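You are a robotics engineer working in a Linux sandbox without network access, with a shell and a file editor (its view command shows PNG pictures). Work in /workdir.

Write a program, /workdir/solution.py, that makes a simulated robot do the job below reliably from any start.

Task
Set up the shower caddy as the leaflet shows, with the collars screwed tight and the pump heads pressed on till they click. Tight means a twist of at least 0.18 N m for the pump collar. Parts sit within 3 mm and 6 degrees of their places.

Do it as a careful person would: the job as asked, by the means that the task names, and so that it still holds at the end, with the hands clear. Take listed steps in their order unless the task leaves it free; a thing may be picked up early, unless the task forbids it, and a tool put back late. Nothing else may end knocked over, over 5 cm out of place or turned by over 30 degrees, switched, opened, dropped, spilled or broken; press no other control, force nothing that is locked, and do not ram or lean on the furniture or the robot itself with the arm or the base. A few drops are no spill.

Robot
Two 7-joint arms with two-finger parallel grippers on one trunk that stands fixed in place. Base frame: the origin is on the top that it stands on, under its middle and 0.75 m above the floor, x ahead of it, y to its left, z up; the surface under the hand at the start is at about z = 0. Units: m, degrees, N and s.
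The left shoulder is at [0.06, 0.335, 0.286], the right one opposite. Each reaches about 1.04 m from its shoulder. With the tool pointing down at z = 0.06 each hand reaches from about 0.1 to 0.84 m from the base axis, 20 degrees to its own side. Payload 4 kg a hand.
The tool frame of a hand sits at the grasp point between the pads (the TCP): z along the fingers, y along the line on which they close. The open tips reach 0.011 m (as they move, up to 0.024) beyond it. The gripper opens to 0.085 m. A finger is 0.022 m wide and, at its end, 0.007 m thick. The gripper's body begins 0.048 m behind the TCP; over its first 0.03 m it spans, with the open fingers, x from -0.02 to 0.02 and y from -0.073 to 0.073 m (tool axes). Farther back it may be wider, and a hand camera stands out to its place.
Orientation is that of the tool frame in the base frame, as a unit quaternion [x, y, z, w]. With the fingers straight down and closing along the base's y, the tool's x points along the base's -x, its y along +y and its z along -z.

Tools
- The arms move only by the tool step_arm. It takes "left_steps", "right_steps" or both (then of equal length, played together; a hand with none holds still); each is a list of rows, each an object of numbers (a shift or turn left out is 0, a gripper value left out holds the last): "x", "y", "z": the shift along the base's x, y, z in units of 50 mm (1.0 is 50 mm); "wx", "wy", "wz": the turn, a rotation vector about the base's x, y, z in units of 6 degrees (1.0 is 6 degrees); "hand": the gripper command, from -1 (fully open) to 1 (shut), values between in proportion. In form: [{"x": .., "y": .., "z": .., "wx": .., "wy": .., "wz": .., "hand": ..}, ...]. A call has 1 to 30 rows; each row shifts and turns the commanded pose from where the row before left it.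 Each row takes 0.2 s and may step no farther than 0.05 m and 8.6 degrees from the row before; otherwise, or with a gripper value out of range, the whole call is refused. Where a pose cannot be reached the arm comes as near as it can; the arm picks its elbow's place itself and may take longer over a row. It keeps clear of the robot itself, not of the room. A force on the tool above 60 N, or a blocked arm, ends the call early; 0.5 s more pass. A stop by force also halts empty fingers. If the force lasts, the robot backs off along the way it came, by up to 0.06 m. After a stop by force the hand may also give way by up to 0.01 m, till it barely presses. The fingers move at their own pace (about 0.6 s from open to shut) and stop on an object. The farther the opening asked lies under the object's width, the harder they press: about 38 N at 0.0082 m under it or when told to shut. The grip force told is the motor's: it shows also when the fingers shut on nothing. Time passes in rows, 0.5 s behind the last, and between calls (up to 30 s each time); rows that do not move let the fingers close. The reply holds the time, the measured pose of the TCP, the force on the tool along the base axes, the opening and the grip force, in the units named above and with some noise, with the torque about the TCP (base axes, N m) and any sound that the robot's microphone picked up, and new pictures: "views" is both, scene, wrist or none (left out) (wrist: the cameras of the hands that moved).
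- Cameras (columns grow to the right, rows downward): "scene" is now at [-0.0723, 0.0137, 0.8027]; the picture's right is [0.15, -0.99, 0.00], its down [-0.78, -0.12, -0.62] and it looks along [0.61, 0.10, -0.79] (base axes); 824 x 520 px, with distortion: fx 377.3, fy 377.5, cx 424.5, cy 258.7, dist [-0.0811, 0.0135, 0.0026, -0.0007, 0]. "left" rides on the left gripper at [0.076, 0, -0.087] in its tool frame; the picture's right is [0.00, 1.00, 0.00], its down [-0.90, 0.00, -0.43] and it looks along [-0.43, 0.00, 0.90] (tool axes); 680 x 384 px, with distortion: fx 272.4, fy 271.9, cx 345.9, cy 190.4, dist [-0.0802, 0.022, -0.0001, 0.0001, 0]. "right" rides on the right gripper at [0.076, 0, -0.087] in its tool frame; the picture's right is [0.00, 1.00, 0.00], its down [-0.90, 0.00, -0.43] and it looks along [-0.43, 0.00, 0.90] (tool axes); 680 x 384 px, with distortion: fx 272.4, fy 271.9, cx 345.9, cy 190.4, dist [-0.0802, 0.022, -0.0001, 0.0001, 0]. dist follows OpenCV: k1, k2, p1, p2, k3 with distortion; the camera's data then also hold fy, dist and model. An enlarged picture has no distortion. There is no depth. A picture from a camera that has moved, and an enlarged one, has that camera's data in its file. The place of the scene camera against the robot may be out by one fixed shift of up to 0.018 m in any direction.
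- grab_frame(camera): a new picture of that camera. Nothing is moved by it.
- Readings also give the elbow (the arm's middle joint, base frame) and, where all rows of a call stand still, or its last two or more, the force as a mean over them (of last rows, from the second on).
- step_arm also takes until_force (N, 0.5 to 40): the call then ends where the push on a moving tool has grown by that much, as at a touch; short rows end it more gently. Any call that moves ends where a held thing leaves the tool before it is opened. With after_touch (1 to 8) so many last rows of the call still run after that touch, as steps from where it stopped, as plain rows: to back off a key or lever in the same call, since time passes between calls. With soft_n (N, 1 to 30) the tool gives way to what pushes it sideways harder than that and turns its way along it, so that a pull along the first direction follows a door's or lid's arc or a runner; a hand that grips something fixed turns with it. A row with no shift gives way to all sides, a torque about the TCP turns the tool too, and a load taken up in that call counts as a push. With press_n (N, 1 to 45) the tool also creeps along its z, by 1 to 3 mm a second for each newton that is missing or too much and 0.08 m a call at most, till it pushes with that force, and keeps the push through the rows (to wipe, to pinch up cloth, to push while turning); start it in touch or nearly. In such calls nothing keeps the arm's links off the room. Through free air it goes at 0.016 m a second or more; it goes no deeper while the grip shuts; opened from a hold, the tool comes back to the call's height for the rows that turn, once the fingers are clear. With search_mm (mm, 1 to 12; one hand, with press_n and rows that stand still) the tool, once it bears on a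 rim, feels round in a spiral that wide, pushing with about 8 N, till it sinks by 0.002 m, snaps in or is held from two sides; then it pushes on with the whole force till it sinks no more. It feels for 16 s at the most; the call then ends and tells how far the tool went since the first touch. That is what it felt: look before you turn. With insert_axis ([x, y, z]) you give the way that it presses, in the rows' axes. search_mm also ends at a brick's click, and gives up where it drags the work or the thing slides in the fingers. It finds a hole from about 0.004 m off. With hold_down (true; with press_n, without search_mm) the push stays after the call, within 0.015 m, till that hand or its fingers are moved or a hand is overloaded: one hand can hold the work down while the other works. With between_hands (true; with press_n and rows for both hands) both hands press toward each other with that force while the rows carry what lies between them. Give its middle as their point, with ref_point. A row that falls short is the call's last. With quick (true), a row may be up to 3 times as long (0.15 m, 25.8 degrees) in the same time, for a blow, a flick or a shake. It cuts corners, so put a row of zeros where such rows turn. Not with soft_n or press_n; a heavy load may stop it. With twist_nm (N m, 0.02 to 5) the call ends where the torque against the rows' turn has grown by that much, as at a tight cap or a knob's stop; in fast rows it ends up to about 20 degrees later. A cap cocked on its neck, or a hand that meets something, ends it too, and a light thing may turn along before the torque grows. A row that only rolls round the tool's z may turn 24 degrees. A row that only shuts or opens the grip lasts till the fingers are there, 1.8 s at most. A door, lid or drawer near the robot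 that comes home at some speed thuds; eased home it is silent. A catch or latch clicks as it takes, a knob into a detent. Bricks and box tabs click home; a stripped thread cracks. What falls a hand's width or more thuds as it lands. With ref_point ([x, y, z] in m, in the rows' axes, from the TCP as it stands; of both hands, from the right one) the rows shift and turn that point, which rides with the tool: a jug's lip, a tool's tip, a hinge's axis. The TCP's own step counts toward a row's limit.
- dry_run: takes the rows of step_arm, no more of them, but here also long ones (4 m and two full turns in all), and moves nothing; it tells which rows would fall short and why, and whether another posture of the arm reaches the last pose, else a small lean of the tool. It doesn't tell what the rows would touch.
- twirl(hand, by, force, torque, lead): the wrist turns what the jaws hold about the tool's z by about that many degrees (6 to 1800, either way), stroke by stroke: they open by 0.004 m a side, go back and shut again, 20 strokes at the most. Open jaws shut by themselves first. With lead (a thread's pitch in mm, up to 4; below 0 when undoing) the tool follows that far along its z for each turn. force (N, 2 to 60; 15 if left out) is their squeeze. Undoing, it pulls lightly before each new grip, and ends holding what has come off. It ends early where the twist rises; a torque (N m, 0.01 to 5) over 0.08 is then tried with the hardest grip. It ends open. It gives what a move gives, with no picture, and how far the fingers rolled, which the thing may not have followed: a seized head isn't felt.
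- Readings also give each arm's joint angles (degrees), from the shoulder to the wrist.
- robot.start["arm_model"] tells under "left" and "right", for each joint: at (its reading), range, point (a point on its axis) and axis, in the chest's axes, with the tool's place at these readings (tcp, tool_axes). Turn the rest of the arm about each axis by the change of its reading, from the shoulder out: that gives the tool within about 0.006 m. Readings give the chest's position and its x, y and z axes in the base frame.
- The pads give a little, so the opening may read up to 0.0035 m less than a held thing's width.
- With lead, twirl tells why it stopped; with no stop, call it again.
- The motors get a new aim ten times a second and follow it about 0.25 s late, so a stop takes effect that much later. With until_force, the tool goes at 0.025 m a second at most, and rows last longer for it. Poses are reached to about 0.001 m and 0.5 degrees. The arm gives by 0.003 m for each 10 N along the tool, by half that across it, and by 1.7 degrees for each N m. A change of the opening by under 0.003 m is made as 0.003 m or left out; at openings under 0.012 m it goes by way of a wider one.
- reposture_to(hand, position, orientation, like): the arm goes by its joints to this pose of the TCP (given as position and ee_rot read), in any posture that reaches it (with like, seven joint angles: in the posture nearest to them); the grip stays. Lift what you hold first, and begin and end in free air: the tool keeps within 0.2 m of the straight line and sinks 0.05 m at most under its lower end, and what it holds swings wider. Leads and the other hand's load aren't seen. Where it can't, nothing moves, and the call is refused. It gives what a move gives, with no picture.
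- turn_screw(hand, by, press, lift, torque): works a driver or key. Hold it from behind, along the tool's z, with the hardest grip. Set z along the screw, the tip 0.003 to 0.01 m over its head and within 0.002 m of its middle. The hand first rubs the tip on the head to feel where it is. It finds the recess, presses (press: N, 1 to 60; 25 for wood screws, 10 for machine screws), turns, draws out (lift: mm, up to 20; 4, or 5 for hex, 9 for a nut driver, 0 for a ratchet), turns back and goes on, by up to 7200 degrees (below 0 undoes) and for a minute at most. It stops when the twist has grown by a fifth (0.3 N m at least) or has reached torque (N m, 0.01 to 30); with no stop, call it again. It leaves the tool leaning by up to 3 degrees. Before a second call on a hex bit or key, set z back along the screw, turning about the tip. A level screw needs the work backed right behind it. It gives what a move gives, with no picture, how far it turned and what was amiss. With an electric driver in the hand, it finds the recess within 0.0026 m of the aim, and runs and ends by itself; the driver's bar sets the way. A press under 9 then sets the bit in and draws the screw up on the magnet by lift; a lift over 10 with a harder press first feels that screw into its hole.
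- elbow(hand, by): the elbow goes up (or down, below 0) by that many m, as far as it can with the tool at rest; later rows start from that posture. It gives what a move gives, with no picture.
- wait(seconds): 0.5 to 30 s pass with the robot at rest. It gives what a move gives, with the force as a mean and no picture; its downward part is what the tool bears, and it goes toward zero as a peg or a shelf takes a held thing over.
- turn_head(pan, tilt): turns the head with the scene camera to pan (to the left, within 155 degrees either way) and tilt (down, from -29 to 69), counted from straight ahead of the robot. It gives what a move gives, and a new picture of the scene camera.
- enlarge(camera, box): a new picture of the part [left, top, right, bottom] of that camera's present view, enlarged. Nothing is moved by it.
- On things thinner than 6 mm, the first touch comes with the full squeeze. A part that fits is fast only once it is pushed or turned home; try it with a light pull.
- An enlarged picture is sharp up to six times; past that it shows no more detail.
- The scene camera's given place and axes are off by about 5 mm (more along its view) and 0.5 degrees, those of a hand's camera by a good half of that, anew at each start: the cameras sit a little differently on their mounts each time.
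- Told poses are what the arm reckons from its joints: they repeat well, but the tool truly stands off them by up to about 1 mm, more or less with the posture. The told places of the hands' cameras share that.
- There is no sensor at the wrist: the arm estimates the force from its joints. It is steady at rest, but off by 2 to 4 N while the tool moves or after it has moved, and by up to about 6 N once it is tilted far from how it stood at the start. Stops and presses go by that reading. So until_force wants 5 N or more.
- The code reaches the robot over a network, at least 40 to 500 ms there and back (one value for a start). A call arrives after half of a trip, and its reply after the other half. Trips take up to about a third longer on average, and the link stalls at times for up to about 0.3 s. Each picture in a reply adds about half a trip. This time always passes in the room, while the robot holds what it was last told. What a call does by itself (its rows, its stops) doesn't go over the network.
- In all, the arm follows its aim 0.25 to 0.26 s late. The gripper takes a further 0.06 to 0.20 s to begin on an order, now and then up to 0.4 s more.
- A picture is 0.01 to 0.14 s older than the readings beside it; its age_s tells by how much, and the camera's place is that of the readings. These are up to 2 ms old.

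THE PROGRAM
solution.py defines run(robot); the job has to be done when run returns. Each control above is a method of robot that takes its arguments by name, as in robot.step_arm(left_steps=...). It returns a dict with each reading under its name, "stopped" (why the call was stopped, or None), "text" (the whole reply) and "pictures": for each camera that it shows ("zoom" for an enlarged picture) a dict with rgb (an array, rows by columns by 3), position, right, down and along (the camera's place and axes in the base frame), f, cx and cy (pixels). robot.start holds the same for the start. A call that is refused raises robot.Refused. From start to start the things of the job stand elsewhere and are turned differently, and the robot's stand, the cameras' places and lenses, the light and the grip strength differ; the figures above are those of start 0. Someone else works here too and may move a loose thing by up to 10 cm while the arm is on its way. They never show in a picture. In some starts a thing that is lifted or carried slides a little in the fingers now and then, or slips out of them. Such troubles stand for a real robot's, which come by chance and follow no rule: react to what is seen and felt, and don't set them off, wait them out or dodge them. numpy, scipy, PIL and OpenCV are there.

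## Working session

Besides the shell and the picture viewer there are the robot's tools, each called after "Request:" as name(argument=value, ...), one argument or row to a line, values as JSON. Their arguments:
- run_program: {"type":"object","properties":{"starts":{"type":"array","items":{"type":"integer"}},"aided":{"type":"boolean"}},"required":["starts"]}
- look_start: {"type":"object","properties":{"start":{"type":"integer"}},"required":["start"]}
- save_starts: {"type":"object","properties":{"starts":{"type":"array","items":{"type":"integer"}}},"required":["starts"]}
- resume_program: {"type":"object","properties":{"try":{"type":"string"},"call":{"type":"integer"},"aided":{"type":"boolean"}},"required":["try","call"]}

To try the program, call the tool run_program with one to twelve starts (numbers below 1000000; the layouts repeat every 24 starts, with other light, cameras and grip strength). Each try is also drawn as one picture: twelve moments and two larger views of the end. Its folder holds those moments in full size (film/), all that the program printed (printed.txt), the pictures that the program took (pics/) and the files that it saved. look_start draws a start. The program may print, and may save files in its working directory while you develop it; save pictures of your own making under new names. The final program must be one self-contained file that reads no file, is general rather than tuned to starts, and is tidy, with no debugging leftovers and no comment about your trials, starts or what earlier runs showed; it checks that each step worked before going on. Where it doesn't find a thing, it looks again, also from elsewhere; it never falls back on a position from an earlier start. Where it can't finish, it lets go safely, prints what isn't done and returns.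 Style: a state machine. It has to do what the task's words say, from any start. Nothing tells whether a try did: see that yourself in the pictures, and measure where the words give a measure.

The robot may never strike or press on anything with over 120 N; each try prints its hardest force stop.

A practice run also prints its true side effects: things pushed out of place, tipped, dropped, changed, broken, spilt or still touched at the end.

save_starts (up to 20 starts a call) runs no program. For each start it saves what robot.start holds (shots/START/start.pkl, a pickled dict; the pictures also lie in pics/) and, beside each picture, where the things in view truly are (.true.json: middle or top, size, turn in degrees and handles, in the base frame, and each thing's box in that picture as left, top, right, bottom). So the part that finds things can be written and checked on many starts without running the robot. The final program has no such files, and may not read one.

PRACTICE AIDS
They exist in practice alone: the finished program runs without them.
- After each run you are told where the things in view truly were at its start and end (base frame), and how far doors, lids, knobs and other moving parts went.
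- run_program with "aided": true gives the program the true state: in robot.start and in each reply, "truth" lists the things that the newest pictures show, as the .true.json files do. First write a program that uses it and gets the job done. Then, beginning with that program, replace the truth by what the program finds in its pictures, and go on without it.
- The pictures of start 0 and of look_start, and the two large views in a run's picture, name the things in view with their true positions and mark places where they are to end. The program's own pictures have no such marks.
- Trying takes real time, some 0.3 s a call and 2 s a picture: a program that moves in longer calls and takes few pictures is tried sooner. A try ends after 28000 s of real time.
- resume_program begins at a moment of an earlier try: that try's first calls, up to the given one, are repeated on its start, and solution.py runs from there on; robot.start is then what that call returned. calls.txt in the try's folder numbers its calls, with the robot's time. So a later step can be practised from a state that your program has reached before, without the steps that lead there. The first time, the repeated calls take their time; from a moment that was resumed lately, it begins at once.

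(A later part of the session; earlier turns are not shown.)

```bash
cd /workdir && cat src/d_search.py
```

```text
# ------------------------------------------------------------ finding things

BACKGROUND = frozenset(("table", "wood", "floor", "other"))
RANDOM = np.random.default_rng(0)
UPRIGHT = np.eye(3)[None]
ON_ANY_FACE = np.array([np.eye(3), turn(X, 90), turn(X, -90), turn(Y, 90), turn(Y, -90), turn(X, 180)])


@dataclass(eq=False)
class Thing:
    name: str
    shape: Shape
    rests: np.ndarray = None  # the few ways in which a fixture can stand; a part may lie anyhow
    pose: np.ndarray = None

    @property
    def solids(self):
        return self.shape.solids.moved(self.pose)

    @property
    def middle(self):
        return apply(self.pose, self.shape.middle)


def solids_of(things):
    return sum((thing.solids for thing in things if thing.pose is not None), Solids())


def thinned(rows, count):
    return rows[RANDOM.permutation(len(rows))[:count]].astype(np.float32)


class Surroundings:
    """The known things as they bear on the search for one more."""

    def __init__(self, shape, others):
        self.doubt = 0.1 if "wood" in shape.colours else 0.5  # how much another part's colour speaks against
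        self.solids = solids_of(others)
        self.alike = solids_of(t for t in others if t.shape.colours & shape.colours).grown(2 * MM)
        self.boards = solids_of(t for t in others if "wood" in t.shape.colours)

    def heights(self, points):
        """Height of the table or board under each point."""
        low = self.boards.only(self.boards.poses[:, 2, 3] < 0.01)
        over = low.distances(points * (1, 1, 0) + 0.005 * Z) < 0
        return (over * 2 * low.halves[:, 2:]).max(0, initial=0)

    def awkwardness(self, hulls):
        """How far each set of hull points floats in the air or sinks into table and boards."""
        points = hulls.reshape(-1, 3)
        gap, sunk = (np.minimum(solids.near(points, 0.01).distances(points).min(0, initial=1), points[:, 2])
                     .reshape(len(hulls), -1).min(1) for solids in (self.solids, self.boards))
        return np.clip(gap - 2 * MM, 0, 0.02) + np.maximum(-sunk - 1.5 * MM, 0)


class Patch:
    """A square cut of one view round a place, holding what speaks for a shape at two levels of blur."""
    SIZE = 128

    def __init__(self, view, shape, around, middle, radius):
        along, distance = unit(middle - view.eye), norm(middle - view.eye)
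        right = unit(np.cross(view.pose[:3, 1], along))
        pose = frame(view.eye, np.c_[right, np.cross(along, right), along])
        self.back, self.focal = inverse(pose), self.SIZE / 2 * distance / radius
        ticks = (np.arange(self.SIZE) + 0.5 - self.SIZE / 2) / self.focal
        rays = np.stack([*np.meshgrid(ticks, ticks), np.ones((self.SIZE,) * 2)], -1)
        points = apply(pose, rays * distance)
        pixels, depths = view.project(points)
        inside = view.contains(pixels) & (depths > 0.5 * distance)
        coarse = points[::2, ::2].reshape(-1, 3)

        def first_hit(solids):
            apart = norm(np.cross(solids.poses[:, :3, 3] - view.eye, along)) - norm(solids.halves)
            hits = solids.only(apart < 2 * radius).entries(view.eye, coarse).min(0, initial=9)
            return np.kron(hits.reshape(self.SIZE // 2, -1), np.ones((2, 2))) * distance

        def cut(image):
            width = 2 * int(view.focal[0] / self.focal / 2 + 0.3) + 1
            return sample(cv2.blur(image, (width, width)) if width > 1 else image, pixels).astype(np.float32)

        depth = np.where(inside, first_hit(around.solids + view.robot) + 4 * MM, 0)
        depth[[0, -1]] = depth[:, [0, -1]] = 0
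        colour = cut(view.chance(shape.colours))
        ground = cut(view.chance(BACKGROUND - shape.colours))
        region = colour - ground - around.doubt * (1 - colour - ground)
        explained = first_hit(around.alike) < 8 * distance
        region = np.minimum(region, np.where(explained, -0.1, 1))
        layers = np.dstack([np.log(cut(view.rgb) + 25), 0.4 * colour])
        layers = cv2.GaussianBlur(layers, (0, 0), 0.6)
        gx, gy = (cv2.Sobel(layers, -1, *order) / 8 for order in ((1, 0), (0, 1)))
        grain = np.dstack([(gx * gx - gy * gy).sum(2), (2 * gx * gy).sum(2)])
        grain *= (np.where(explained, 0.3, 1) / (norm(grain) + 0.06 ** 2)).astype(np.float32)[..., None]
        self.depth = depth.astype(np.float32).ravel()
        self.regions = [cv2.GaussianBlur(region, (0, 0), s).astype(np.float32).ravel() for s in (2.5, 0.8)]
        self.grains = [(cv2.GaussianBlur(grain, (0, 0), s) * gain).reshape(-1, 2).T.copy()
                       for s, gain in ((3, 1.5), (1, 1))]
        self.share = (depth > distance - radius)[32:96, 32:96].mean()

    def look_up(self, x, y, z):
        """Index of each point's pixel and whether the point shows there."""
        scale = np.float32(self.focal) / np.maximum(z, 0.01)
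        column, row = (np.clip(c * scale + self.SIZE / 2, 0, self.SIZE - 1).astype(np.int32) for c in (x, y))
        index = row * self.SIZE + column
        return index, z < self.depth[index]

    def tally(self, poses, skin, edges, level):
        """For each pose: colour evidence, area in view, edge evidence and edges in view."""
        local = (self.back @ poses).astype(np.float32)
        rows, origin = np.moveaxis(local[:, :3, :3], 1, 0), local[:, :3, 3].T[..., None]
        eye = inverse(local)[:, :3, 3].astype(np.float32)

        def lean(points, normals):
            return eye @ normals.T - (points * normals).sum(1)

        x, y, z = rows @ skin[:, :3].T + origin
        index, shows = self.look_up(x, y, z)
        area = np.maximum(lean(skin[:, :3], skin[:, 3:6]), 0) / np.sqrt(x * x + y * y + z * z) * skin[:, 6]
        area *= shows / np.maximum(area.sum(1, keepdims=True), skin[:, 6].sum() / 4)
        colour = (area * self.regions[level][index]).sum(1)
        barrel = ~edges[:, 6:9].any(1)
        points = edges[:, :3] + 0.75 * edges[:, 12:13] * (edges[:, 6:9] + edges[:, 9:12])
        x, y, z = rows @ points.T + origin
        tx, ty = rows[:2] @ edges[:, 3:6].T
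        length = np.sqrt(tx * tx + ty * ty) + 1e-6
        tx, ty, swell = tx / length, ty / length, edges[:, 12] * barrel
        index, shows = self.look_up(x - swell * ty, y + swell * tx, z - 2 * swell)
        seen = shows * length * (barrel | (lean(points, edges[:, 6:9]) > 0) | (lean(points, edges[:, 9:12]) > 0))
        even, odd = self.grains[level]
        edge = (seen * (even[index] * (ty * ty - tx * tx) - odd[index] * 2 * tx * ty)).sum(1)
        whole = 0.55 * len(edges)
        return np.array([colour, area.sum(1), edge / whole, seen.sum(1) / whole])


@dataclass
class Finding:
    pose: np.ndarray
    score: float
    colour: float  # from -1 to 1: how well the colour fits where the thing shows
    edge: float  # from 0 to 1: how well its edges show
    seen: float  # in how many whole views it shows
    support: float = 0.0  # from 0 to 1: how well the edges fit at full resolution

    @property
    def merit(self):
        return self.score * self.support


def best_views(views, around, middle, radius, count=4):
    """The few views that show a place largest and least hidden, from different sides."""
    probes = middle + 0.5 * radius * np.vstack([np.eye(3), -np.eye(3)[:2]])
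    worth = np.zeros(len(views))
    for i, view in enumerate(views):
        shown = view.contains(view.project(probes)[0])
        if shown.any():
            shown &= ~(around.solids + view.robot).hide(view.eye, probes)
            worth[i] = shown.mean() ** 2 * min(view.focal[0] * radius / norm(view.eye - middle), 50)
    sights, chosen = np.array([view.eye for view in views]) - middle, []
    while len(chosen) < count and worth.max() > 0:
        chosen.append(worth.argmax())
        worth *= np.minimum(0.1 + angle_between(sights, sights[chosen[-1]]) / 30, 1)
        worth[chosen] = 0
    return [views[i] for i in chosen]


class Search:
    """Hill climbing over many guesses of one thing's pose near a place."""
    ROUNDS = ((50, 10, 0.16, 0), (24, 16, 0.1, 0), (14, 24, 0.07, 0), (10, 32, 0.04, 1), (6, 40, 0.025, 1),
              (3, 50, 0.012, 1))  # guesses kept, tries for each, step size, level of sharpness

    def __init__(self, thing, views, around, middle, spread):
        self.thing, self.shape, self.around = thing, thing.shape, around
        self.middle, self.spread = middle, spread
        self.views = best_views(views, around, middle, self.shape.radius)
        patches = (Patch(view, self.shape, around, middle, 1.15 * self.shape.radius + 1.5 * spread)
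                   for view in self.views)
        self.patches = [patch for patch in patches if patch.share > 0.1]
        self.skin, self.edges = thinned(self.shape.skin, 150), thinned(self.shape.edges, 260)
        self.hull = self.shape.hull[ConvexHull(self.shape.hull).vertices]

    def tally(self, poses, level):
        return sum((patch.tally(poses, self.skin, self.edges, level) for patch in self.patches),
                   np.zeros((4, len(poses))))

    def scores(self, poses, level):
        colour, _, edge, _ = self.tally(poses, level)
        score = (self.shape.trust * colour + 1.5 * edge) / max(len(self.patches), 1) ** 0.5
        if self.thing.rests is None:
            score += 0.12 * poses[:, 2, 2] - self.around.awkwardness(apply(poses, self.hull)) / 0.02
        return score

    def guesses(self, count):
        if self.thing.rests is None:
            rests = ON_ANY_FACE[np.maximum(RANDOM.integers(-4, 6, count), 0)]
            tilts = RANDOM.normal(size=(count, 3)) * RANDOM.choice([0, 0, 0.2, 0.2, 0.5], (count, 1))
            rests = rotation_of(tilts) @ rests
        else:
            rests = self.thing.rests[RANDOM.integers(len(self.thing.rests), size=count)]
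        poses = frame(rotation=turn(Z, RANDOM.uniform(0, 360, count)) @ rests)
        middles = self.middle + RANDOM.normal(size=(count, 3)) * self.spread / 2
        poses[:, :3, 3] = middles - spin(poses, self.shape.middle)
        floor = 0
        if self.thing.rests is None:
            floor = self.around.heights(middles) * RANDOM.choice([0, 1, 1], count)
            aloft = self.middle[2] - self.shape.radius > 0.012 or len(self.around.solids.near(self.middle[None], 0.02))
            lowest = apply(poses, self.hull)[..., 2].min(1)
            floor = np.where(aloft & (RANDOM.random(count) < 0.3), np.maximum(lowest, 0), floor)
            poses[:, 2, 3] += floor - lowest
        else:
            poses[:, 2, 3] -= apply(poses, self.hull)[..., 2].min(1) - self.hull[:, 2].min()
        return poses

    def varied(self, poses, tries, size):
        steps = RANDOM.normal(size=(len(poses), tries, 6)) * size * RANDOM.uniform(0.3, 1.3, (len(poses), tries, 1))
        steps[:, 0] = 0
        steps[..., :3] *= 0.7 * self.shape.radius
        if self.thing.rests is None:
            steps[:, ::2, 2:5] = 0
        else:
            steps[..., 2:5] = 0
        centre = frame(self.shape.middle)
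        return nudged((poses @ centre)[:, None], steps) @ inverse(centre)

    def best(self, known=()):
        poses = np.concatenate([self.guesses(1500), np.reshape(known, (-1, 4, 4))])
        scores = self.scores(poses, 0)
        scores[1500:] = np.inf
        body = frame(self.shape.solids.poses[0, :3, 3])
        flips = body @ frame(rotation=turn(np.eye(3), np.full(3, 180))) @ inverse(body)
        for keep, tries, size, level in self.ROUNDS:
            poses = poses[np.argsort(-scores)[:keep]]
            if keep == 10:
                poses = np.concatenate([poses, poses[0] @ flips[0 if self.thing.rests is None else 2:]])
            tried = self.varied(poses, tries, size)
            scores = self.scores(tried.reshape(-1, 4, 4), level).reshape(-1, tries)
            poses, scores = tried[np.arange(len(tried)), scores.argmax(1)], scores.max(1)
        return self.judge(poses[scores.argmax()])

    def judge(self, pose):
        colour, area, edge, edges = self.tally(pose[None], 1)[:, 0]
        return Finding(pose, self.scores(pose[None], 1)[0], colour / (area + 0.05), edge / (edges + 0.05), area)

    def laid_flat(self, pose):
        """The pose set down on its nearest face, if it is close to that."""
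        up = np.round(pose[2, :3])
        if angle_between(up, pose[2, :3]) > 9:
            return None
        body = frame(self.shape.middle)
        flat = nudged(pose @ body, np.r_[0, 0, 0, np.cross(pose[:3, :3] @ up, Z)]) @ inverse(body)
        hull = apply(flat, self.hull)
        drop = hull[:, 2].min() - self.around.heights(hull.mean(0)[None])[0]
        flat = shifted(flat, -drop * Z)
        return flat if abs(drop) < 5 * MM and self.around.awkwardness(apply(flat, self.hull)[None]) == 0 else None

    def fitted(self, pose, level):
        """Fit the edges at full resolution and judge the outcome; level keeps height and tilt."""
        size, solids = max(self.shape.radius / 0.06, 1), self.around.solids
        doubt = (4 * size, 4 * size, 0.002, 0.001, 0.001, 6) if level else (4 * size, 4 * size, 3 * size, 6, 6, 8)
        reaches = size * np.array([4, 2.5, 1.5, 1.2])
        finding = self.judge(refine(self.shape, pose, self.views, solids, doubt, reaches, axes=np.eye(3)))
        finding.support, _ = edge_support(self.shape, finding.pose, self.views, solids, 0.6 * size)
        return finding

    def polished(self, pose):
        finding = self.fitted(pose, self.thing.rests is not None and pose[2, 2] > 0.99)
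        flat = self.laid_flat(finding.pose) if self.thing.rests is None else None
        flat = flat is not None and self.fitted(flat, True)
        return flat if flat and flat.support > 0.8 * finding.support else finding


class Table:
    """The outline of the table top, from a picture that shows it whole."""

    def __init__(self, view):
        mask = cv2.morphologyEx((view.chance(["table"]) > 0.6).astype(np.uint8), cv2.MORPH_OPEN, np.ones((7, 7)))
        patches = cv2.findContours(mask, cv2.RETR_EXTERNAL, cv2.CHAIN_APPROX_SIMPLE)[0]
        largest = max(map(cv2.contourArea, patches))
        rays = view.rays(np.vstack([p[:, 0] for p in patches if cv2.contourArea(p) > 0.03 * largest]).astype(float))
        rays = rays[rays[:, 2] < -0.2]
        self.sides = ConvexHull((view.eye - rays * view.eye[2] / rays[:, 2:])[:, :2]).equations

    def inset(self, points):
        """How far each point lies inside the outline."""
        return -(points[..., :2] @ self.sides[:, :2].T + self.sides[:, 2]).max(-1)


def likely_places(thing, views, around, table, count):
    """Places where the views agree on the thing's colour and no known thing explains it."""
    shape = thing.shape
    size = np.sqrt(shape.skin[:, 6].sum() / 4) * MM
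    step = np.clip(size / 4, 0.006, 0.02)
    heights = [shape.middle[2]] if thing.rests is not None else np.arange(0.012, 0.03 + shape.radius, 0.018)
    grid = np.stack(np.meshgrid(np.arange(0.05, 1.1, step), np.arange(-0.85, 0.75, step), heights), -1).reshape(-1, 3)
    grid = grid[table.inset(grid) > (-0.04 if thing.rests is None else 0.03)]
    evidence, inside = np.zeros((2, len(views), len(grid)), np.float32)
    for i, view in enumerate(views):
        pixels, depths = view.project(grid)
        inside[i] = shown = view.contains(pixels)
        if shown.any():
            width = int(np.clip(0.6 * size * view.focal[0] / np.median(depths[shown]), 2, 150))
            x, y = pixels[shown].astype(int).T
            evidence[i, shown] = cv2.blur(view.chance(shape.colours), (width, width))[y, x]
    keep = ((evidence - 0.25) * inside).max(0) > 0
    keep &= evidence.sum(0) > 0.12 * inside.sum(0)
    grid, evidence, inside = grid[keep], evidence[:, keep], inside[:, keep] > 0
    votes = np.zeros(len(grid))
    for view, seen, shown in zip(views, evidence, inside):
        for some in np.array_split(np.flatnonzero(shown), shown.sum() // 1000 + 1):
            some = some[np.isinf(around.alike.entries(view.eye, grid[some]).min(0, initial=np.inf))]
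            some = some[~(around.solids + view.robot).hide(view.eye, grid[some])]
            votes[some] += seen[some] - 0.2
    places = []
    while len(places) < count and votes.max(initial=0) > 0.1:
        places.append(grid[votes.argmax()])
        votes[norm(grid - places[-1]) < np.clip(0.8 * shape.radius, 0.025, 0.09)] = 0
    return places


def find(thing, views, others, table, count=4):
    """The best finding of the thing anywhere in the views, or None."""
    around = Surroundings(thing.shape, others)
    spread = max(0.25 * thing.shape.radius, 0.008)
    searches = (Search(thing, views, around, place, spread)
                for place in likely_places(thing, views, around, table, count))
    rough = sorted(((search.best(), search) for search in searches), key=lambda pair: -pair[0].score)
    findings = [search.polished(finding.pose) for finding, search in rough[:3]
                if finding.score >= rough[0][0].score * 0.6]
    return max(findings, key=lambda finding: finding.merit, default=None)
```

```bash
cd /workdir && cat src/e_robot.py src/f_planning.py
```

```text
# ---------------------------------------------------------- driving the robot

DOWN = np.diag([1.0, -1.0, -1.0])  # fingers down, hand camera on the side away from the robot
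POST = Solids(frame((0, 0, 0.4)), (0.065, 0.065, 0.4), [True])


class Setback(Exception):
    """A step did not work; the state machine looks again and tries anew."""


def rod(start, end, radius):
    along = unit(end - start)
    across = unit(np.cross(along, (0.3, 0.5, 0.1)))
    pose = frame((start + end) / 2, np.c_[across, np.cross(along, across), along])
    return Solids(pose, (radius, radius, norm(end - start) / 2 + 0.7 * radius), [True])


class Arm:
    """One arm with its gripper and hand camera, and its latest readings."""

    def __init__(self, name, robot):
        self.name, self.robot = name, robot
        self.kinematics = Kinematics(name, robot.start)
        self.home = frame((0.40, 0.46 * self.kinematics.side, 0.41), DOWN)
        self.camera = Camera()
        self.read(robot.start)
        self.lens = View(robot.start["pictures"][name], self.camera)
        self.told_mount = inverse(self.tool) @ self.lens.told
        self.load = None  # the thing in the fingers
        self.hold = None  # its pose in the tool frame

    def read(self, reply):
        value = {key[len(self.name) + 1:]: np.array(v) for key, v in reply.items() if key.startswith(self.name + "_")}
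        self.tool = frame(value["position"], Rotation.from_quat(value["ee_rot"]).as_matrix())
        self.width = float(np.clip(value["width"], 0, OPEN))
        self.force, self.moment = value["ft_force"], value["moment"]
        self.joints, self.elbow = value["joint angles"], value["elbow"]

    @property
    def opening(self):
        return round(self.width, 3)

    @property
    def mount(self):
        return self.told_mount @ self.camera.mount

    @property
    def solids(self):
        wrist = self.kinematics.wrist(self.tool)
        return (hand_shape(self.opening).solids.grown(1.5 * MM).moved(self.tool)
                + rod(self.kinematics.shoulder, self.elbow, 0.06) + rod(self.elbow, wrist, 0.055))

    def call(self, control, **arguments):
        reply = getattr(self.robot, control)(**arguments)
        self.read(reply)
        if self.load:
            self.load.pose = self.tool @ self.hold
        return reply

    def step(self, rows, **options):
        """Play rows, in as many calls as it takes, till one is stopped."""
        for first in range(0, len(rows), 30):
            reply = self.call("step_arm", **{self.name + "_steps": rows[first:first + 30]}, **options)
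            if reply["stopped"]:
                break
        return reply

    def follow(self, poses, opening=None, settle=1):
        """Move through free air; anything that stops the move is a setback."""
        rows = as_rows(self.tool, poses) + [{} for _ in range(settle)]
        if opening is not None:
            rows[0]["hand"] = float(np.clip(1 - 2 * opening / OPEN, -1, 1))
        reply = self.step(rows)
        if reply["stopped"]:
            raise Setback(f"the {self.name} arm was stopped: {reply['stopped']}")

    def straight(self, goal, stride=0.03, **options):
        self.follow(paced(self.tool, goal, stride=stride), **options)

    def error(self, goal):
        """How far the tool is off a pose, counting a degree as two millimetres."""
        twist = difference(goal, self.tool)
        return norm(twist[:3]) + 2 * MM * np.degrees(norm(twist[3:]))

    def settle_at(self, goal, tolerance=0.4 * MM):
        for _ in range(3):
            if self.error(goal) > tolerance:
                self.straight(goal)

    def feel(self, way, pace, force=6, slow_from=0.0):
        """Go along way till something is met, by pace a row and slower at first. True if it was met."""
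        length, rows = norm(way), []
        while length > 1e-5:
            stride = min(length, pace if norm(way) - length >= slow_from else 1.5 * MM)
            rows.append(dict(zip("xyz", (unit(way) * stride / 0.05).tolist())))
            length -= stride
        return bool(rows and self.step(rows, until_force=force)["stopped"])

    def grip(self, opening):
        self.step([{"hand": float(np.clip(1 - 2 * opening / OPEN, -1, 1))}, {}])

    def reposture(self, goal):
        """Go by the joints, into the posture that the plans count on."""
        self.call("reposture_to", hand=self.name, position=goal[:3, 3].tolist(),
                  orientation=Rotation.from_matrix(goal[:3, :3]).as_quat().tolist(),
                  like=self.kinematics.solve(goal)[0].tolist())

    def box_round(self, points):
        """The part of the hand camera's picture that shows the points, or None."""
        self.lens.told = self.tool @ self.told_mount
        pixels, _ = self.lens.project(points)
        low, high = np.maximum(pixels.min(0), 0), np.minimum(pixels.max(0), self.lens.size)
        if (high - low).min() < 4:
            return None
        half = np.maximum((high - low) / 2 + 3, self.lens.size / 11)
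        middle = np.clip((low + high) / 2, np.minimum(half, self.lens.size / 2),
                         np.maximum(self.lens.size - half, self.lens.size / 2))
        return np.r_[np.maximum(middle - half, 0), np.minimum(middle + half, self.lens.size)].astype(int).tolist()


class Rig:
    """Both arms and the head."""

    def __init__(self, robot):
        self.robot = robot
        self.arms = [Arm(name, robot) for name in ("left", "right")]
        self.scene = Camera()

    def other(self, arm):
        return self.arms[arm is self.arms[0]]

    @property
    def solids(self):
        return self.arms[0].solids + self.arms[1].solids + Solids(frame((0, 0, 0.15)), (0.065, 0.065, 0.15), [True])

    def overview(self):
        return View(self.robot.grab_frame(camera="scene")["pictures"]["scene"], self.scene, self.solids)

    def shoot(self, arm, points=None):
        """A picture from a hand camera, enlarged round the points if there are any."""
        box = None if points is None else arm.box_round(points)
        if box is None:
            picture = self.robot.grab_frame(camera=arm.name)["pictures"][arm.name]
        else:
            picture = self.robot.enlarge(camera=arm.name, box=box)["pictures"]["zoom"]
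        return View(picture, arm.camera, self.solids)


def ball(middle, radius):
    """Points on a sphere."""
    directions = np.array(list(itertools.product((-1, 0, 1), repeat=3)), float)
    return middle + radius * unit(directions)


# ------------------------------------------------------------------ planning

BACK_OFF = 0.075  # the straight way along the fingers before a grasp and after letting go
NUMBER_OF_YAWS = 24


def yawed(count):
    return frame(rotation=turn(Z, np.arange(count) * 360 / count))


def backed(tools, by=BACK_OFF):
    return shifted(tools, -np.asarray(by)[..., None] * tools[..., :3, 2])


@dataclass
class Grip:
    """One way to hold a part: the tool's pose in the part's frame."""
    tool: np.ndarray
    width: float
    cost: float


def grips(point, width, yaws, reach, spots, cost=0.0):
    """Grips about a point (mm), leaning up to reach degrees; spots: (across, from the tip, cost) on the pad."""
    leans = [lean for lean in (0, 8, 16, 24, 33, 42, 51, 60, 70, 80, 90, 100) if lean <= reach]
    return [Grip(frame(np.array(point) * MM, turn(Z, yaw) @ DOWN @ turn(Y, lean))
                 @ at(across, 0, inset - tip_reach(width * MM) / MM), width * MM, cost + extra + abs(lean) / 40)
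            for yaw, lean, (across, inset, extra)
            in itertools.product(yaws, {*leans, *(-lean for lean in leans)}, spots)]


@dataclass
class Kind:
    """How one kind of part is handled."""
    name: str
    shape: Shape
    symmetries: np.ndarray
    grips: list
    lift: float = 0.035  # straight up, to get it out of any holder

    def __post_init__(self):
        body = self.shape.hollow or self.shape.solids
        clouds = {width: hand_points(round(width + MM, 3)) for width in {grip.width for grip in self.grips}}
        self.grips = [grip for grip in self.grips
                      if (body.distances(apply(grip.tool, clouds[grip.width][0])).min(0)
                          > 0.6 * clouds[grip.width][1] - 0.7 * MM).all()]
        self.cloud, _ = surface_points(self.shape.solids, np.full(len(self.shape.solids), 0.008))


def corners(inset, cost):
    return [(across, inset, cost) for across in (-5.5, 5.5)]


def make_kinds():
    """The kinds of parts by name; bottles and plates have one for each colour."""
    low_spots = [(0, 7, 0), (0, 4.5, 0.4), (0, 2.5, 0.9)] + corners(4, 0.7)
    kinds = [
        Kind("tube", tube_shape(), yawed(NUMBER_OF_YAWS),
             grips((0, 0, 12), 14, [0], 100, [(0, 8, 0), (0, 5, 0.3)] + corners(5, 0.6)), lift=0.115),
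        Kind("collar", collar_shape(), yawed(NUMBER_OF_YAWS), grips((0, 0, 9.5), 33.6, [0], 100, low_spots)),
        Kind("head", head_shape(), yawed(1),
             grips((0, 0, 17), 24, [0, 180], 100, [(0, 12, 0), (0, 7, 0.4)])
             + grips((0, 0, 17), 24, [-25, 25, 155, 205], 42, [(0, 12, 0)], 0.5)),
        Kind("dish", dish_shape(), yawed(2),
             sum((grips((0, y, 17), 58, [90], 60, low_spots, abs(y) / 25) for y in (-25, -12, 0, 12, 25)), [])
             + grips((0, 40.5, 16), 4, [0, 180], 51, low_spots, 2.5)),
        Kind("grid", grid_shape(), yawed(2),
             sum((grips((0, y, 12.5), 57.7, [90], 60, [(0, 4, 0), (0, 2.5, 0.6)] + corners(3, 0.5) + corners(1, 1.2),
                        abs(y) / 25) for y in (-25, -12, 0, 12, 25)), [])),
        Kind("soap", soap_shape(), np.concatenate([yawed(2), yawed(2) @ at(z=22) @ frame(rotation=DOWN)]),
             grips((0, 0, 11), 44, [90], 100, low_spots) + grips((0, 0, 11), 70, [0], 100, low_spots, 0.8)),
        Kind("brush", brush_shape(), yawed(2),
             grips((0, 0, 72), 32, [0], 100, [(0, 12, 0), (0, 7, 0.4), (0, 4, 0.8)])
             + grips((0, 0, 83), 11, [90], 100, [(0, 5, 0)], 1.5)),
    ]
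    for colour in ORDER:
        kinds.append(Kind(colour + " bottle", bottle_shape(colour), yawed(4), sum(
            (grips((0, 0, z), 50, [0], 100, [(0, 14, 0)], cost) for z, cost in ((76, 0), (84, 0.5), (62, 0.3))), [])))
        kinds.append(Kind(colour + " plate", plate_shape(colour), yawed(2),
                          grips((0, 0, 25), 50, [90], 100, [(0, 8, 0), (0, 4, 0.6), (0, 1.5, 2)] + corners(7, 0.4))))
    return {kind.name: kind for kind in kinds}


class Space:
    """Clearance checks of one arm against fixed solids and the table."""

    def __init__(self, arm, solids, hiders=None):
        self.kinematics, self.solids = arm.kinematics, solids
        self.hiders = solids if hiders is None else hiders

    def slack(self, tools, points, needs):
        """For each tool pose, the least room to spare at the points."""
        cloud = apply(tools, points)
        flat = cloud.reshape(-1, 3)
        low, high = flat.min(0), flat.max(0)
        box = Solids(frame((low + high) / 2), (high - low) / 2, [False])
        near = self.solids.near(flat, 0.03)
        near = near.only(box.distances(near.poses[:, :3, 3])[0] < norm(near.halves) + 0.03)
        gaps = flat[:, 2].copy()
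        top = (near.poses[:, 2, 3] + (np.abs(near.poses[:, 2, :3]) * near.halves).sum(1)).max(initial=0)
        under = gaps < top + 0.03
        gaps[under] = np.minimum(gaps[under], near.distances(flat[under]).min(0, initial=1))
        return (gaps.reshape(len(tools), -1) - needs).min(1)

    def arm_slack(self, tools):
        points = self.kinematics.link_points(tools)
        flat = points.reshape(-1, 3)
        gaps = np.minimum(self.solids.distances(flat).min(0, initial=1), flat[:, 2])
        return gaps.reshape(len(tools), -1).min(1) - 0.065

    def hand_slack(self, tools, opening):
        """The least room for the hand and arm over the poses; the first is tried alone, to fail fast."""
        slack = self.slack(tools[:1], *hand_points(opening))[0]
        if slack > 0:
            slack = min(self.slack(tools, *hand_points(opening)).min(), self.arm_slack(tools[[0, -1]]).min())
        return slack


def posture_cost(kinematics, tools):
    """Zero for easy poses, rising toward the joints' limits; inf beyond them."""
    joints, margin = kinematics.solve(tools)
    cost = np.exp(-np.maximum(margin, 0) / 8) + np.abs(joints[..., 6]) / 400
    return np.where(margin > 0, cost + np.maximum(angle_between(tools[..., :3, 2], -Z) - 20, 0) / 50, np.inf)


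def spread_for(width):
    """Openings to come at a part of this width, with the cost of each."""
    return [(round(min(width + extra, OPEN), 3), cost) for extra, cost in ((0.016, 0), (0.008, 0.5))]


@dataclass
class Station:
    """A place to take or leave a part: the tool's pose there, the part's, and the opening to come or go with."""
    tool: np.ndarray
    part: np.ndarray
    opening: float
    cost: float


@dataclass
class Plan:
    arm: Arm
    grip: Grip
    take: Station
    leave: Station
    cost: float


class Stations:
    """All the tool poses for a part at some poses, where it has to travel straight up by rise."""

    def __init__(self, space, kind, poses, rise):
        self.space, self.kind, self.poses, self.rise = space, kind, poses, rise
        self.tools = poses @ np.array([grip.tool for grip in kind.grips])[:, None]
        self.bounds = sum(posture_cost(space.kinematics, tools) for tools in
                          (self.tools, backed(self.tools), shifted(self.tools, rise * Z))) / 3

    def best(self, index):
        """The cheapest station that is clear, for one grip."""
        grip, best = self.kind.grips[index], None
        for i in np.argsort(self.bounds[index]):
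            tool, bound = self.tools[index, i], self.bounds[index, i]
            if np.isinf(bound) or best and bound > best.cost - 0.15:
                break
            rising = shifted(tool, np.linspace(0, self.rise, 4)[:, None] * Z)
            slack = self.space.hand_slack(rising, round(grip.width, 3))
            for opening, cost in spread_for(grip.width) if slack > 0 else ():
                room = min(slack, self.space.hand_slack(backed(tool, np.array([0, 0.01, 0.025, 0.045, 0.075])), opening))
                cost += bound + 1.5 * np.exp(-room / (2 * MM)) if room > 0 else np.inf
                if cost < (best.cost if best else np.inf):
                    best = Station(tool, self.poses[i], opening, cost)
                if room > 4 * MM:
                    break
        return best


def plan_transfer(space, arm, kind, source, goals, entry, limit=np.inf):
    """The cheapest way for one arm to take a part from source and to lower it onto one of the goals."""
    takes = Stations(space, kind, source @ kind.symmetries, kind.lift)
    leaves = Stations(space, kind, goals, entry)
    bounds = np.array([grip.cost for grip in kind.grips]) + takes.bounds.min(1) + leaves.bounds.min(1)
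    best = None
    for index in np.argsort(bounds):
        if bounds[index] >= limit - 0.3:
            break
        take = takes.best(index)
        leave = take and leaves.best(index)
        if leave and kind.grips[index].cost + take.cost + leave.cost < limit:
            limit = kind.grips[index].cost + take.cost + leave.cost
            best = Plan(arm, kind.grips[index], take, leave, limit)
    return best


def plan_route(space, start, goal, opening, load=np.zeros((0, 3)), tries=150):
    """The rows' poses of a clear way between two poses, as low and direct as can be found; else None."""
    points, needs = hand_points(opening, coarse=True)
    points, needs = np.vstack([points, load]), np.r_[needs, np.full(len(load), 2 * MM)]
    ends = np.array([start, goal])
    slack_at_ends = np.minimum(space.slack(ends, points, needs), space.arm_slack(ends))
    least_margin = min(space.kinematics.solve(ends)[1].min() - 1, -5)

    def leg(first, last):
        if norm(difference(first, last)) < 1e-4:
            return np.zeros((0, 4, 4))
        for extra_turns in (0, 1, -1):
            length, angle = sweep(first, last, extra_turns, np.ones(1))[1]
            tools, _ = sweep(first, last, extra_turns, np.linspace(0, 1, int(length / 0.012 + angle / 6) + 2))
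            joints, margin = space.kinematics.solve(tools)
            if margin.min() < least_margin or np.abs(np.diff(joints, axis=0)).max() > 40:
                continue
            away = np.array([norm(apply(tools, points[::40]) - apply(end, points[::40])).mean(1) for end in ends])
            wanted = np.minimum((np.minimum(slack_at_ends, 0.015)[:, None] - 2 * MM + 0.15 * away).min(0), 0.015)
            clear = (space.arm_slack(tools) > wanted - 0.015).all() and all(
                (space.slack(tools[i:i + 8], points, needs) > wanted[i:i + 8]).all() for i in range(0, len(tools), 8))
            return paced(first, last, extra_turns) if clear else None
        return None

    def raised(pose, height):
        return shifted(pose, max(height - pose[2, 3], 0) * Z)

    def detours():
        yield []
        for height in np.arange(min(start[2, 3], goal[2, 3]) + 0.02, 0.46, 0.03):
            yield [raised(start, height), raised(goal, height)]
        for _ in range(tries):
            vias = [raised(backed(end, RANDOM.uniform(0, 0.1)), RANDOM.uniform(0.1, 0.4)) for end in ends]
            middle = (start[:3, 3] + goal[:3, 3]) / 2 + RANDOM.normal(size=3) * 0.08
            level = frame(middle, turn(Z, RANDOM.uniform(0, 360)) @ DOWN)
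            yield vias[:1] + [raised(level, RANDOM.uniform(0.15, 0.4))] * int(RANDOM.integers(2)) + vias[1:]

    for vias in detours():
        stops, legs = [start, *vias, goal], []
        for first, last in zip(stops, stops[1:]):
            legs.append(leg(first, last))
            if legs[-1] is None:
                break
        else:
            return np.concatenate(legs)
    return None


def viewpoints(arm, space, middle, distance, slants, taken, radius, variety=0.0):
    """Tool poses for a look at a place, best first, with their costs. taken: the cameras' poses of earlier looks."""
    angles = np.array(list(itertools.product(range(0, 360, 20), slants, range(0, 360, 60))), float)
    rotations = turn(Z, angles[:, 0]) @ turn(Y, 180 - angles[:, 1]) @ turn(Z, angles[:, 2])
    cameras = frame(middle - distance * rotations[..., 2], rotations @ turn(X, -8))
    tools = cameras @ inverse(arm.mount)
    cost = posture_cost(arm.kinematics, tools) + norm(tools[:, :3, 3] - arm.tool[:3, 3])
    cost += np.abs(arm.kinematics.solve(tools)[0][:, 6] - arm.joints[6]) / 200
    for pose in taken:
        cost += 4 * np.exp(-(angle_between(middle - cameras[:, :3, 3], middle - pose[:3, 3]) / 25) ** 2)
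        cost += variety * np.exp(-(angle_between(cameras[:, :3, 0], pose[:3, 0]) / 70) ** 2)
    probes = ball(middle, radius)
    probes = probes[probes[:, 2] >= middle[2] - 1e-6]
    points, needs = hand_points(arm.opening, coarse=True)
    for i in np.flatnonzero(np.isfinite(cost)):
        cost[i] += 6 * space.hiders.hide(cameras[i, :3, 3], probes).mean()
    for i in np.argsort(cost):
        if np.isfinite(cost[i]) and min(space.slack(tools[i, None], points, needs), space.arm_slack(tools[i, None])) > 0.012:
            yield cost[i], tools[i]
```

```bash
cd /workdir && cat dev/t4.py dev/t2.py dev/t3.py dev/data.py dev/p4.py dev/base.py dev/tools.py; cat scratch/sheet.py
```

```text
exec(open('/workdir/dev/data.py').read())
t0=time.time(); K=make_kinds(); print({k:len(v.grips) for k,v in K.items()},len(hand_points(0.05)[0]),len(hand_points(0.05,True)[0]),round(time.time()-t0,1))
class FR:
    def __init__(s,i): s.start=pickle.load(open(f'/workdir/shots/{i}/start.pkl','rb'))
F=8
seats=[(f'{c} bottle',at(x,ROW_Y,F),.03) for c,x in zip(ORDER,BOTTLE_X)]+[('tube',at(x,ROW_Y,F+111.4),.108) for x in BOTTLE_X]+[('collar',at(x,ROW_Y,F+98),.058) for x in BOTTLE_X]+[('head',at(x,ROW_Y,F+135,-90),.02) for x in BOTTLE_X]+[(f'{c} plate',at(x,SLOT_Y,18),.02) for c,x in zip(ORDER,BOTTLE_X)]+[('dish',at(DISH_X,0,22),.016),('grid',at(DISH_X,0,37),.015),('soap',at(DISH_X,0,52),.01),('brush',at(BRUSH_X,ROW_Y,F),.03)]
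for i in map(int,sys.argv[1:]):
    rig=Rig(FR(i)); t0=time.time()
    A=pickle.load(open(f'/workdir/scratch/all{i}.pkl','rb'))
    names=['caddy','rack','tray','leaflet','tub']+['tube']*3+['head']*3+['teal plate','orange plate','purple plate']+[c+' bottle' for c in ORDER]+['soap','dish','grid','brush']+['collar']*3
    sh=dict(caddy=CS,rack=RS,tray=TS,leaflet=leaflet_shape(),tub=tub_shape())
    TH=[Thing(n,sh.get(n) or K[n].shape,None,p) for n,(_,p) in zip(names,A)]; done=set(); msg=''
    for n,seat,entry in seats:
        t=[t for t in TH if t.name==n and t not in done][0]; S=solids_of(o for o in TH if o is not t)+POST; best=None
        for arm in sorted(rig.arms,key=lambda a:norm(a.kinematics.shoulder-t.middle)):
            best=plan_transfer(Space(arm,S),arm,K[n],t.pose,TH[0].pose@seat@K[n].symmetries,entry,best.cost if best else np.inf) or best
        if best is None: msg+=f' {n}:NONE(t{angle_between(t.pose[:3,2],Z):.0f})'
        else:
            r=plan_route(Space(best.arm,S),shifted(best.take.tool,K[n].lift*Z),shifted(best.leave.tool,entry*Z),round(best.grip.width,3),apply(inverse(best.grip.tool),K[n].cloud))
            if best.cost>3.5 or r is None or i==22: msg+=f' {n}:{best.arm.name[0]}{best.cost:.1f}/{angle_between(best.grip.tool[:3,2],-Z):.0f}'+(' NOROUTE' if r is None else f'/{len(r)}')
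        t.pose=TH[0].pose@seat; done.add(t)
    print(i,msg,round(time.time()-t0),flush=True)
exec(open('/workdir/dev/data.py').read())
ims=[]; FIX={}
for i in map(int,sys.argv[1:]):
    V,M,T=load(i); P=CAL[i][0]; t0=time.time(); W=V[1:]
    cad,rack,tray,leaf,tub=TH=[Thing('caddy',CS,UPRIGHT),Thing('rack',RS,UPRIGHT),Thing('tray',tray_shape(True),UPRIGHT),Thing('leaflet',leaflet_shape(),np.array([np.eye(3),turn(Y,-101.7)])),Thing('tub',tub_shape(),UPRIGHT)]
    tab=Table(V[0]); msg=''
    for t in TH[:3]:
        f=find(t,V[:1],[o for o in TH if o.pose is not None],tab,5); t.pose=f.pose
    first=cad.pose; msg+=str([int(norm(t.middle-apply(p,t.shape.middle))*1000) for t,p in zip(TH,P)])
    for t in TH: t.pose=None
    for t,p in zip(TH[:3],P):
        f=find(t,W,[o for o in TH if o.pose is not None],tab,4); t.pose=f.pose
        msg+=f' d{norm(f.pose[:3,3]-p[:3,3])*1000:.0f}'
    for t,p in zip(TH,calibrate([(t.shape,t.pose) for t in TH[:3]],W,Solids())): t.pose=p
    v=V[0]; v.camera.mount[:]=inverse(v.told)@cad.pose@inverse(first)@v.told
    v.camera.mount[:3,:3]=np.eye(3); v.camera.mount[:3,3]=v.told[:3,:3].T@(cad.pose[:3,3]-first[:3,3])
    calibrate([(t.shape,t.pose) for t in TH[:3]],V,Solids(),(16,12,8,5,3))
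    msg+=f' {edge_support(CS,cad.pose,[v],Solids(),1)[0]:.2f}'
    tab=Table(v)
    for t in (leaf,tub):
        f=find(t,V,[o for o in TH if o.pose is not None],tab,8)
        if f is None: continue
        t.pose=f.pose; msg+=f' | {t.name} {f.score:.1f} c{f.colour:.1f} e{f.edge:.1f} {edge_support(t.shape,t.pose,V,solids_of(o for o in TH if o is not t),2)[0]:.2f}'
    if i in(0,2,9,23): print(i,msg,round(time.time()-t0,1))
    FIX[i]=([t.pose for t in TH],{k:c.mount for k,c in M.items()},tab.sides)
    im=draw(V[0],[(t.shape,t.pose) for t in TH if t.pose is not None])
    ims.append(cv2.resize(im[100:,60:824],(330,190)))
ims+=[ims[0]*0]*(-len(ims)%6)
cv2.imwrite('/workdir/scratch/o.png',np.vstack([np.hstack(ims[i:i+6]) for i in range(0,len(ims),6)]))
if len(FIX)==24: pickle.dump(FIX,open('/workdir/scratch/fix.pkl','wb'))
exec(open('/workdir/dev/data.py').read())
ims=[]; ALL={}
for i in map(int,sys.argv[2:]):
    V,M,T,TH,tab=loadfix(i); t0=time.time(); rack,tray=TH[1].pose,TH[2].pose; W=[v for v in V if v.tag!='full']
    TH+=[Thing('tube',tube_shape(),None,rack@at(0,y,116)) for y in(-75,0,75)]+[Thing('head',head_shape(),None,rack@at(125,y,22)) for y in(-75,0,75)]
    TH+=[Thing('plate',plate_shape(c),None,tray@at(0,y,4,90)) for c,y in(('teal',75),('orange',0),('purple',-75))]
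    new=[Thing('bottle',bottle_shape(c)) for c in('teal','purple','orange')]+[Thing('soap',soap_shape()),Thing('dish',dish_shape()),Thing('grid',grid_shape()),Thing('brush',brush_shape())]+[Thing('collar',collar_shape()) for _ in range(3)]
    msg=''
    for t in new:
        f=find(t,W,[o for o in TH if o.pose is not None],tab,6 if t.name=='collar' else 3)
        if f is None: msg+=f' |{t.name} NONE'; continue
        t.pose=f.pose; TH.append(t)
        c=[(norm(np.array(x['centre'])-t.middle)*1000,x['tilt']) for x in T if t.name in x['name'] and not(t.name=='soap' and 'grid' in x['name'])]
        d,tl=min(c); mt=angle_between(t.pose[:3,2],Z)
        bad=(d>3.5 or abs(tl-mt)>4) and not(t.name=='collar' and d>25)
        if bad or f.support<0.42: msg+=f' |{t.name[:4]} '+(f'd{d:.0f} t{mt:.0f}/{tl} ' if bad else f't{mt:.0f} ')+f's{f.score:.1f} c{f.colour:.1f} p{f.support:.2f}'
    print(i,msg,round(time.time()-t0),flush=True); ALL[i]=[(t.name,t.pose) for t in TH]
    pickle.dump(ALL[i],open(f'/workdir/scratch/all{i}.pkl','wb'))
exec(open('/workdir/dev/base.py').read())
import time
def truth_poses(T):
    g=lambda n:[t for t in T if t['name']==n]
    c=g('shower caddy')[0]; tubes=g('pump tube'); plates=g('name plate')
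    cad=frame(np.r_[c['centre'][:2],0],turn(Z,c['yaw']))
    rack=frame(np.r_[np.mean([t['centre'] for t in tubes],0)[:2],0],turn(Z,heading(np.subtract(tubes[2]['centre'],tubes[0]['centre']))-90))
    tray=frame(np.r_[np.mean([t['centre'] for t in plates],0)[:2],0],turn(Z,plates[0]['yaw']-90))
    return cad,rack,tray
def arm_solids(K,tool):
    P=K.link_points(tool); out=hand_shape(OPEN).solids.grown(3*MM).moved(tool)
    for p,q in((K.shoulder,P[6]),(P[6],P[13])):
        z=unit(q-p); x=unit(np.cross(z,[.3,.5,.1])); out+=Solids(frame((p+q)/2,np.c_[x,np.cross(z,x),z]),[.06,.06,norm(q-p)/2+.05],[True])
    return out
def load(i):
    L=pickle.load(open(f'/workdir/data/{i}/log.pkl','rb'))
    st=pickle.load(open(f'/workdir/shots/{i}/start.pkl','rb'))
    M={c:Camera() for c in('left','right','scene')}; V=[]
    post=Solids(frame((0,0,.15)),[.065,.065,.15],[True])+Solids(frame((0,0,.286)),[.09,.3,.06],[False])
    for l in L:
        hs=hand_shape(OPEN).solids.grown(3*MM).moved(View(l[2],None).told@inverse(l[6])) if l[1]!='scene' else sum((arm_solids(Kinematics(h,st),frame((.42,.43*s,.4),np.diag([1.,-1,-1]))) for h,s in(('left',1),('right',-1))),Solids())
        v=View(l[2],M[l[1]],hs+post.only([True,False])); v.tag=l[0]; v.cam=l[1]; v.told_mount=l[6]; V.append(v)
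    for c in M: M[c].balance([v for v in V if v.cam==c])
    return V,M,L[0][5]
CAL=pickle.load(open('/workdir/scratch/cal.pkl','rb'))
CS,RS,TS=caddy_shape(),rack_shape(),tray_shape()
def loadcal(i):
    V,M,T=load(i); P,M2=CAL[i]
    for k in M: M[k].mount[:]=M2[k]
    return V,M,T,P
def loadfix(i):
    V,M,T=load(i); P,mounts,sides=pickle.load(open('/workdir/scratch/fix.pkl','rb'))[i]
    for k in M: M[k].mount[:]=mounts[k]
    TH=[Thing('caddy',CS,UPRIGHT),Thing('rack',RS,UPRIGHT),Thing('tray',TS,UPRIGHT),Thing('leaflet',leaflet_shape(),UPRIGHT),Thing('tub',tub_shape(),UPRIGHT)]
    for t,p in zip(TH,P): t.pose=p
    tab=Table.__new__(Table); tab.sides=sides
    return V,M,T,TH,tab
import pickle,time
def run(robot):
    T=robot.start['truth']; st=robot.start; log=[]
    tubes=[t for t in T if t['name']=='pump tube']; plates=[t for t in T if t['name']=='name plate']
    cad=np.array([t for t in T if t['name']=='shower caddy'][0]['centre'])
    C={'left':np.mean([t['centre'] for t in tubes],0)+turn(Z,tubes[0]['yaw']-90)@[0.08,0,0],'right':np.mean([t['centre'] for t in plates],0)}
    H=('left','right'); K={h:Kinematics(h,st) for h in H}
    rd=lambda r,h:frame(r[h+'_position'],Rotation.from_quat(r[h+'_ee_rot']).as_matrix())
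    aim={h:rd(st,h) for h in H}; last=[st]
    mount={h:inverse(aim[h])@View(st['pictures'][h],np.eye(4)).told for h in H}
    def play(P):
        R={h:as_rows(aim[h],p) for h,p in P.items()}; n=max(map(len,R.values()))+1
        for h in R: R[h]+=[{}]*(n-len(R[h])); aim[h]=P[h][-1]
        for i in range(0,n,30):
            r=robot.step_arm(**{h+'_steps':R[h][i:i+30] for h in R})
            if r['stopped']: print(r['stopped'])
        last[0]=r
        return r
    def route(h,goal):
        for e in(0,1,-1):
            P=paced(aim[h],goal,e); q,m=K[h].solve(P)
            if m.min()>-5 and (len(q)<2 or np.abs(np.diff(q,axis=0)).max()<90): return P
    def keep(tag,cam,r,key):
        log.append((tag,cam,r['pictures'][key],(aim[cam][:3,3],aim[cam][:3,:3]) if cam!='scene' else None,last[0].get(cam+'_width'),r.get('truth'),mount.get(cam)))
    play({h:paced(aim[h],frame(np.r_[aim[h][:2,3],0.40],aim[h][:3,:3])) for h in H})
    home={h:frame((0.42,0.43*K[h].side,0.40),np.diag([1.,-1,-1])) for h in H}
    for h in H:
        r=robot.reposture_to(hand=h,position=home[h][:3,3].tolist(),orientation=Rotation.from_matrix(home[h][:3,:3]).as_quat().tolist(),like=K[h].solve(home[h])[0].tolist()); aim[h]=home[h]
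    keep('scene','scene',robot.turn_head(pan=0,tilt=56),'scene')
    dev=[]
    for h in H:
        done=[]
        for tgt,dist,half in[(cad,0.34,0.16),(C[h],0.40,0.17),(C[h],0.40,0.17),(cad,0.34,0.16),(C[h],0.40,0.17),(cad,0.34,0.16)]:
            tgt=np.r_[tgt[:2],0.03]; top=not any(norm(t-tgt)<0.01 for t,_ in done)
            A=np.array(list(itertools.product(range(0,360,20),(3,12,22) if top else (25,33),(0,90,180,270))),float)
            Rc=turn(Z,A[:,0])@turn(Y,180-A[:,1])@turn(Z,A[:,2]); cam=frame(tgt-dist*Rc[:,:,2],Rc); tool=cam@inverse(mount[h])
            q,m=K[h].solve(tool); cost=np.abs(q[:,6]-K[h].solve(aim[h])[0][6])/200+angle_between(tool[:,:3,2],-Z)/50+(A[:,1]/10 if top else 0)
            for t,c in done:
                if norm(t-tgt)<0.01:
                    cost+=3*np.exp(-(angle_between(cam[:,:3,2],c[:3,2])/28)**2)
                    if tgt[0]==cad[0]: cost+=3*np.exp(-(angle_between(cam[:,:3,0],c[:3,0])/70)**2)
            cost+=np.maximum(0,0.36-tool[:,0,3])*10
            cost[(m<3)|(tool[:,2,3]<0.22)|((tool[:,2,3]<0.30)&(tool[:,0,3]<0.3))]=1e9
            for i in np.argsort(cost)[:30]:
                P=route(h,tool[i])
                if cost[i]<1e8 and P is not None: break
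            else: print('no view',h); continue
            r=play({h:P}); done.append((tgt,cam[i]))
            dev.append((round(norm(rd(r,h)[:3,3]-aim[h][:3,3])*1000,1),round(r[h+'_joint angles'][2]),round(r[h+'_joint angles'][6]-q[i,6])))
            hh=half/dist*272; box=[int(max(0,346-hh*1.77)),int(max(0,190-hh)),int(min(680,346+hh*1.77)),int(min(384,190+hh))]
            keep('cal' if tgt[0]==cad[0] else 'board',h,robot.enlarge(camera=h,box=box),'zoom')
        keep('full',h,robot.grab_frame(camera=h),h)
        P=route(h,home[h])
        if P is not None: play({h:P})
    open('dev.txt','w').write(str(dev))
    pickle.dump(log,open('log.pkl','wb'))
import glob as _g
for _f in sorted(_g.glob('/workdir/src/*.py'))+['/workdir/dev/tools.py']:
    exec(compile(open(_f).read(),_f,'exec'))
import pickle,sys,glob
sys.path.insert(0,'/workdir/scratch')
from sheet import sheet
np.set_printoptions(precision=3,suppress=True,linewidth=160)
def load_log(run):
    L=pickle.load(open(f'/workdir/runs/{run}/log.pkl','rb'))
    M={c:np.eye(4) for c in('left','right','scene')}
    V=[]
    for l in L:
        v=View(l[2],M[l[1]]); v.tag=l[0]; v.cam=l[1]; v.truth=l[5]; v.opening=l[4]; V.append(v)
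    return V,M
def draw(view,things,others=Solids(),scale=1,im=None,col=(0,255,0)):
    im=cv2.resize(view.rgb[...,::-1],None,fx=scale,fy=scale,interpolation=cv2.INTER_CUBIC) if im is None else im
    for shape,pose in things:
        m=match_edges(view,shape,pose,others,2*MM)
        if not m: continue
        sup=m.nearest(np.zeros(len(m.rows)),0.6*MM)[1]
        for p,s in zip((view.project(m.points)[0]+.5)*scale-.5,sup):
            cv2.circle(im,(int(p[0]*16),int(p[1]*16)),14,col if s>0.3 else (0,0,255),-1,cv2.LINE_AA,4)
    return im
def pstr(p):
    return f"{(p[:3,3]*1000).round(1)} yaw {heading(p[:3,0]):.1f} tilt {angle_between(p[:3,2],Z):.1f}"
def fit_dims(make,dims,poses,viewsets,doubt,others=Solids(),reaches=(3,2,1.5,1.2,1.2),hold=(),cal=None):
    """make(**dims)->Shape; poses: list; viewsets: list of view lists"""
    keys=[k for k in dims if k not in hold]; dims=dict(dims)
    for reach in reaches:
        S=make(**dims)
        if cal: poses=cal(S,poses)
        else: poses=[refine(S,p,vs,others,doubt,(reach,)) for p,vs in zip(poses,viewsets)]
        S2=[]
        for k in keys:
            for e in(1e-3,-1e-3):
                t=make(**{**dims,k:dims[k]+e})
                if len(t.edges)==len(S.edges): break
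            S2.append((t,e))
        n=len(keys)+6*len(poses); H=np.zeros((n,n)); g=np.zeros(n)
        H[:len(keys),:len(keys)]=np.eye(len(keys))/3.0**2
        for i,(p,vs) in enumerate(zip(poses,viewsets)):
            sl=slice(len(keys)+6*i,len(keys)+6*i+6); ax=np.kron(np.eye(2),p[:3,:3])
            H[sl,sl]+=ax@np.diag(np.r_[np.array(doubt[:3])*MM,np.radians(doubt[3:])]**-2)@ax.T
            for v in vs:
                m=match_edges(v,S,p,others,reach*MM)
                if not m: continue
                A=np.zeros((len(m.rows),n)); A[:,sl]=levers(m,p[:3,3])
                for j,(t,e) in enumerate(S2):
                    if len(t.edges)==len(S.edges): A[:,j]=((t.contour(p,v.eye)[0][m.rows]-m.points)*m.normals).sum(1)/e
                A[:,:len(keys)]=np.clip(A[:,:len(keys)],-3e-3,3e-3)
                off,sup=m.nearest(np.zeros(len(m.rows)),reach*0.45*MM); W=A.T*weights(m,sup)
                H+=W@A; g+=W@off
        d=np.linalg.solve(H,g)
        for k,x in zip(keys,d): dims[k]+=x
        poses=[nudged(p,t) for p,t in zip(poses,d[len(keys):].reshape(-1,6))]
    sd=np.sqrt(np.diag(np.linalg.inv(H)))
    print(' '.join(f'{k}={dims[k]:.2f}({s:.2f})' for k,s in zip(keys,sd)))
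    return dims,poses
import sys, cv2, numpy as np
def sheet(paths, cols, out, scale=1.0, labels=None):
    ims=[cv2.imread(p) if isinstance(p,str) else p for p in paths]
    ims=[cv2.resize(i,None,fx=scale,fy=scale,interpolation=cv2.INTER_AREA if scale<1 else cv2.INTER_CUBIC) for i in ims]
    h=max(i.shape[0] for i in ims); w=max(i.shape[1] for i in ims)
    rows=(len(ims)+cols-1)//cols
    S=np.zeros((rows*h,cols*w,3),np.uint8)
    for k,i in enumerate(ims):
        r,c=divmod(k,cols); S[r*h:r*h+i.shape[0],c*w:c*w+i.shape[1]]=i
        if labels: cv2.putText(S,str(labels[k]),(c*w+4,r*h+16),cv2.FONT_HERSHEY_SIMPLEX,0.55,(0,255,255),2)
    cv2.imwrite(out,S)
if __name__=='__main__':
    out=sys.argv[1]; cols=int(sys.argv[2]); sc=float(sys.argv[3])
    import os
    sheet(sys.argv[4:],cols,out,sc,[os.path.basename(p) if len(set(map(os.path.basename,sys.argv[4:])))>1 else p for p in sys.argv[4:]])
```

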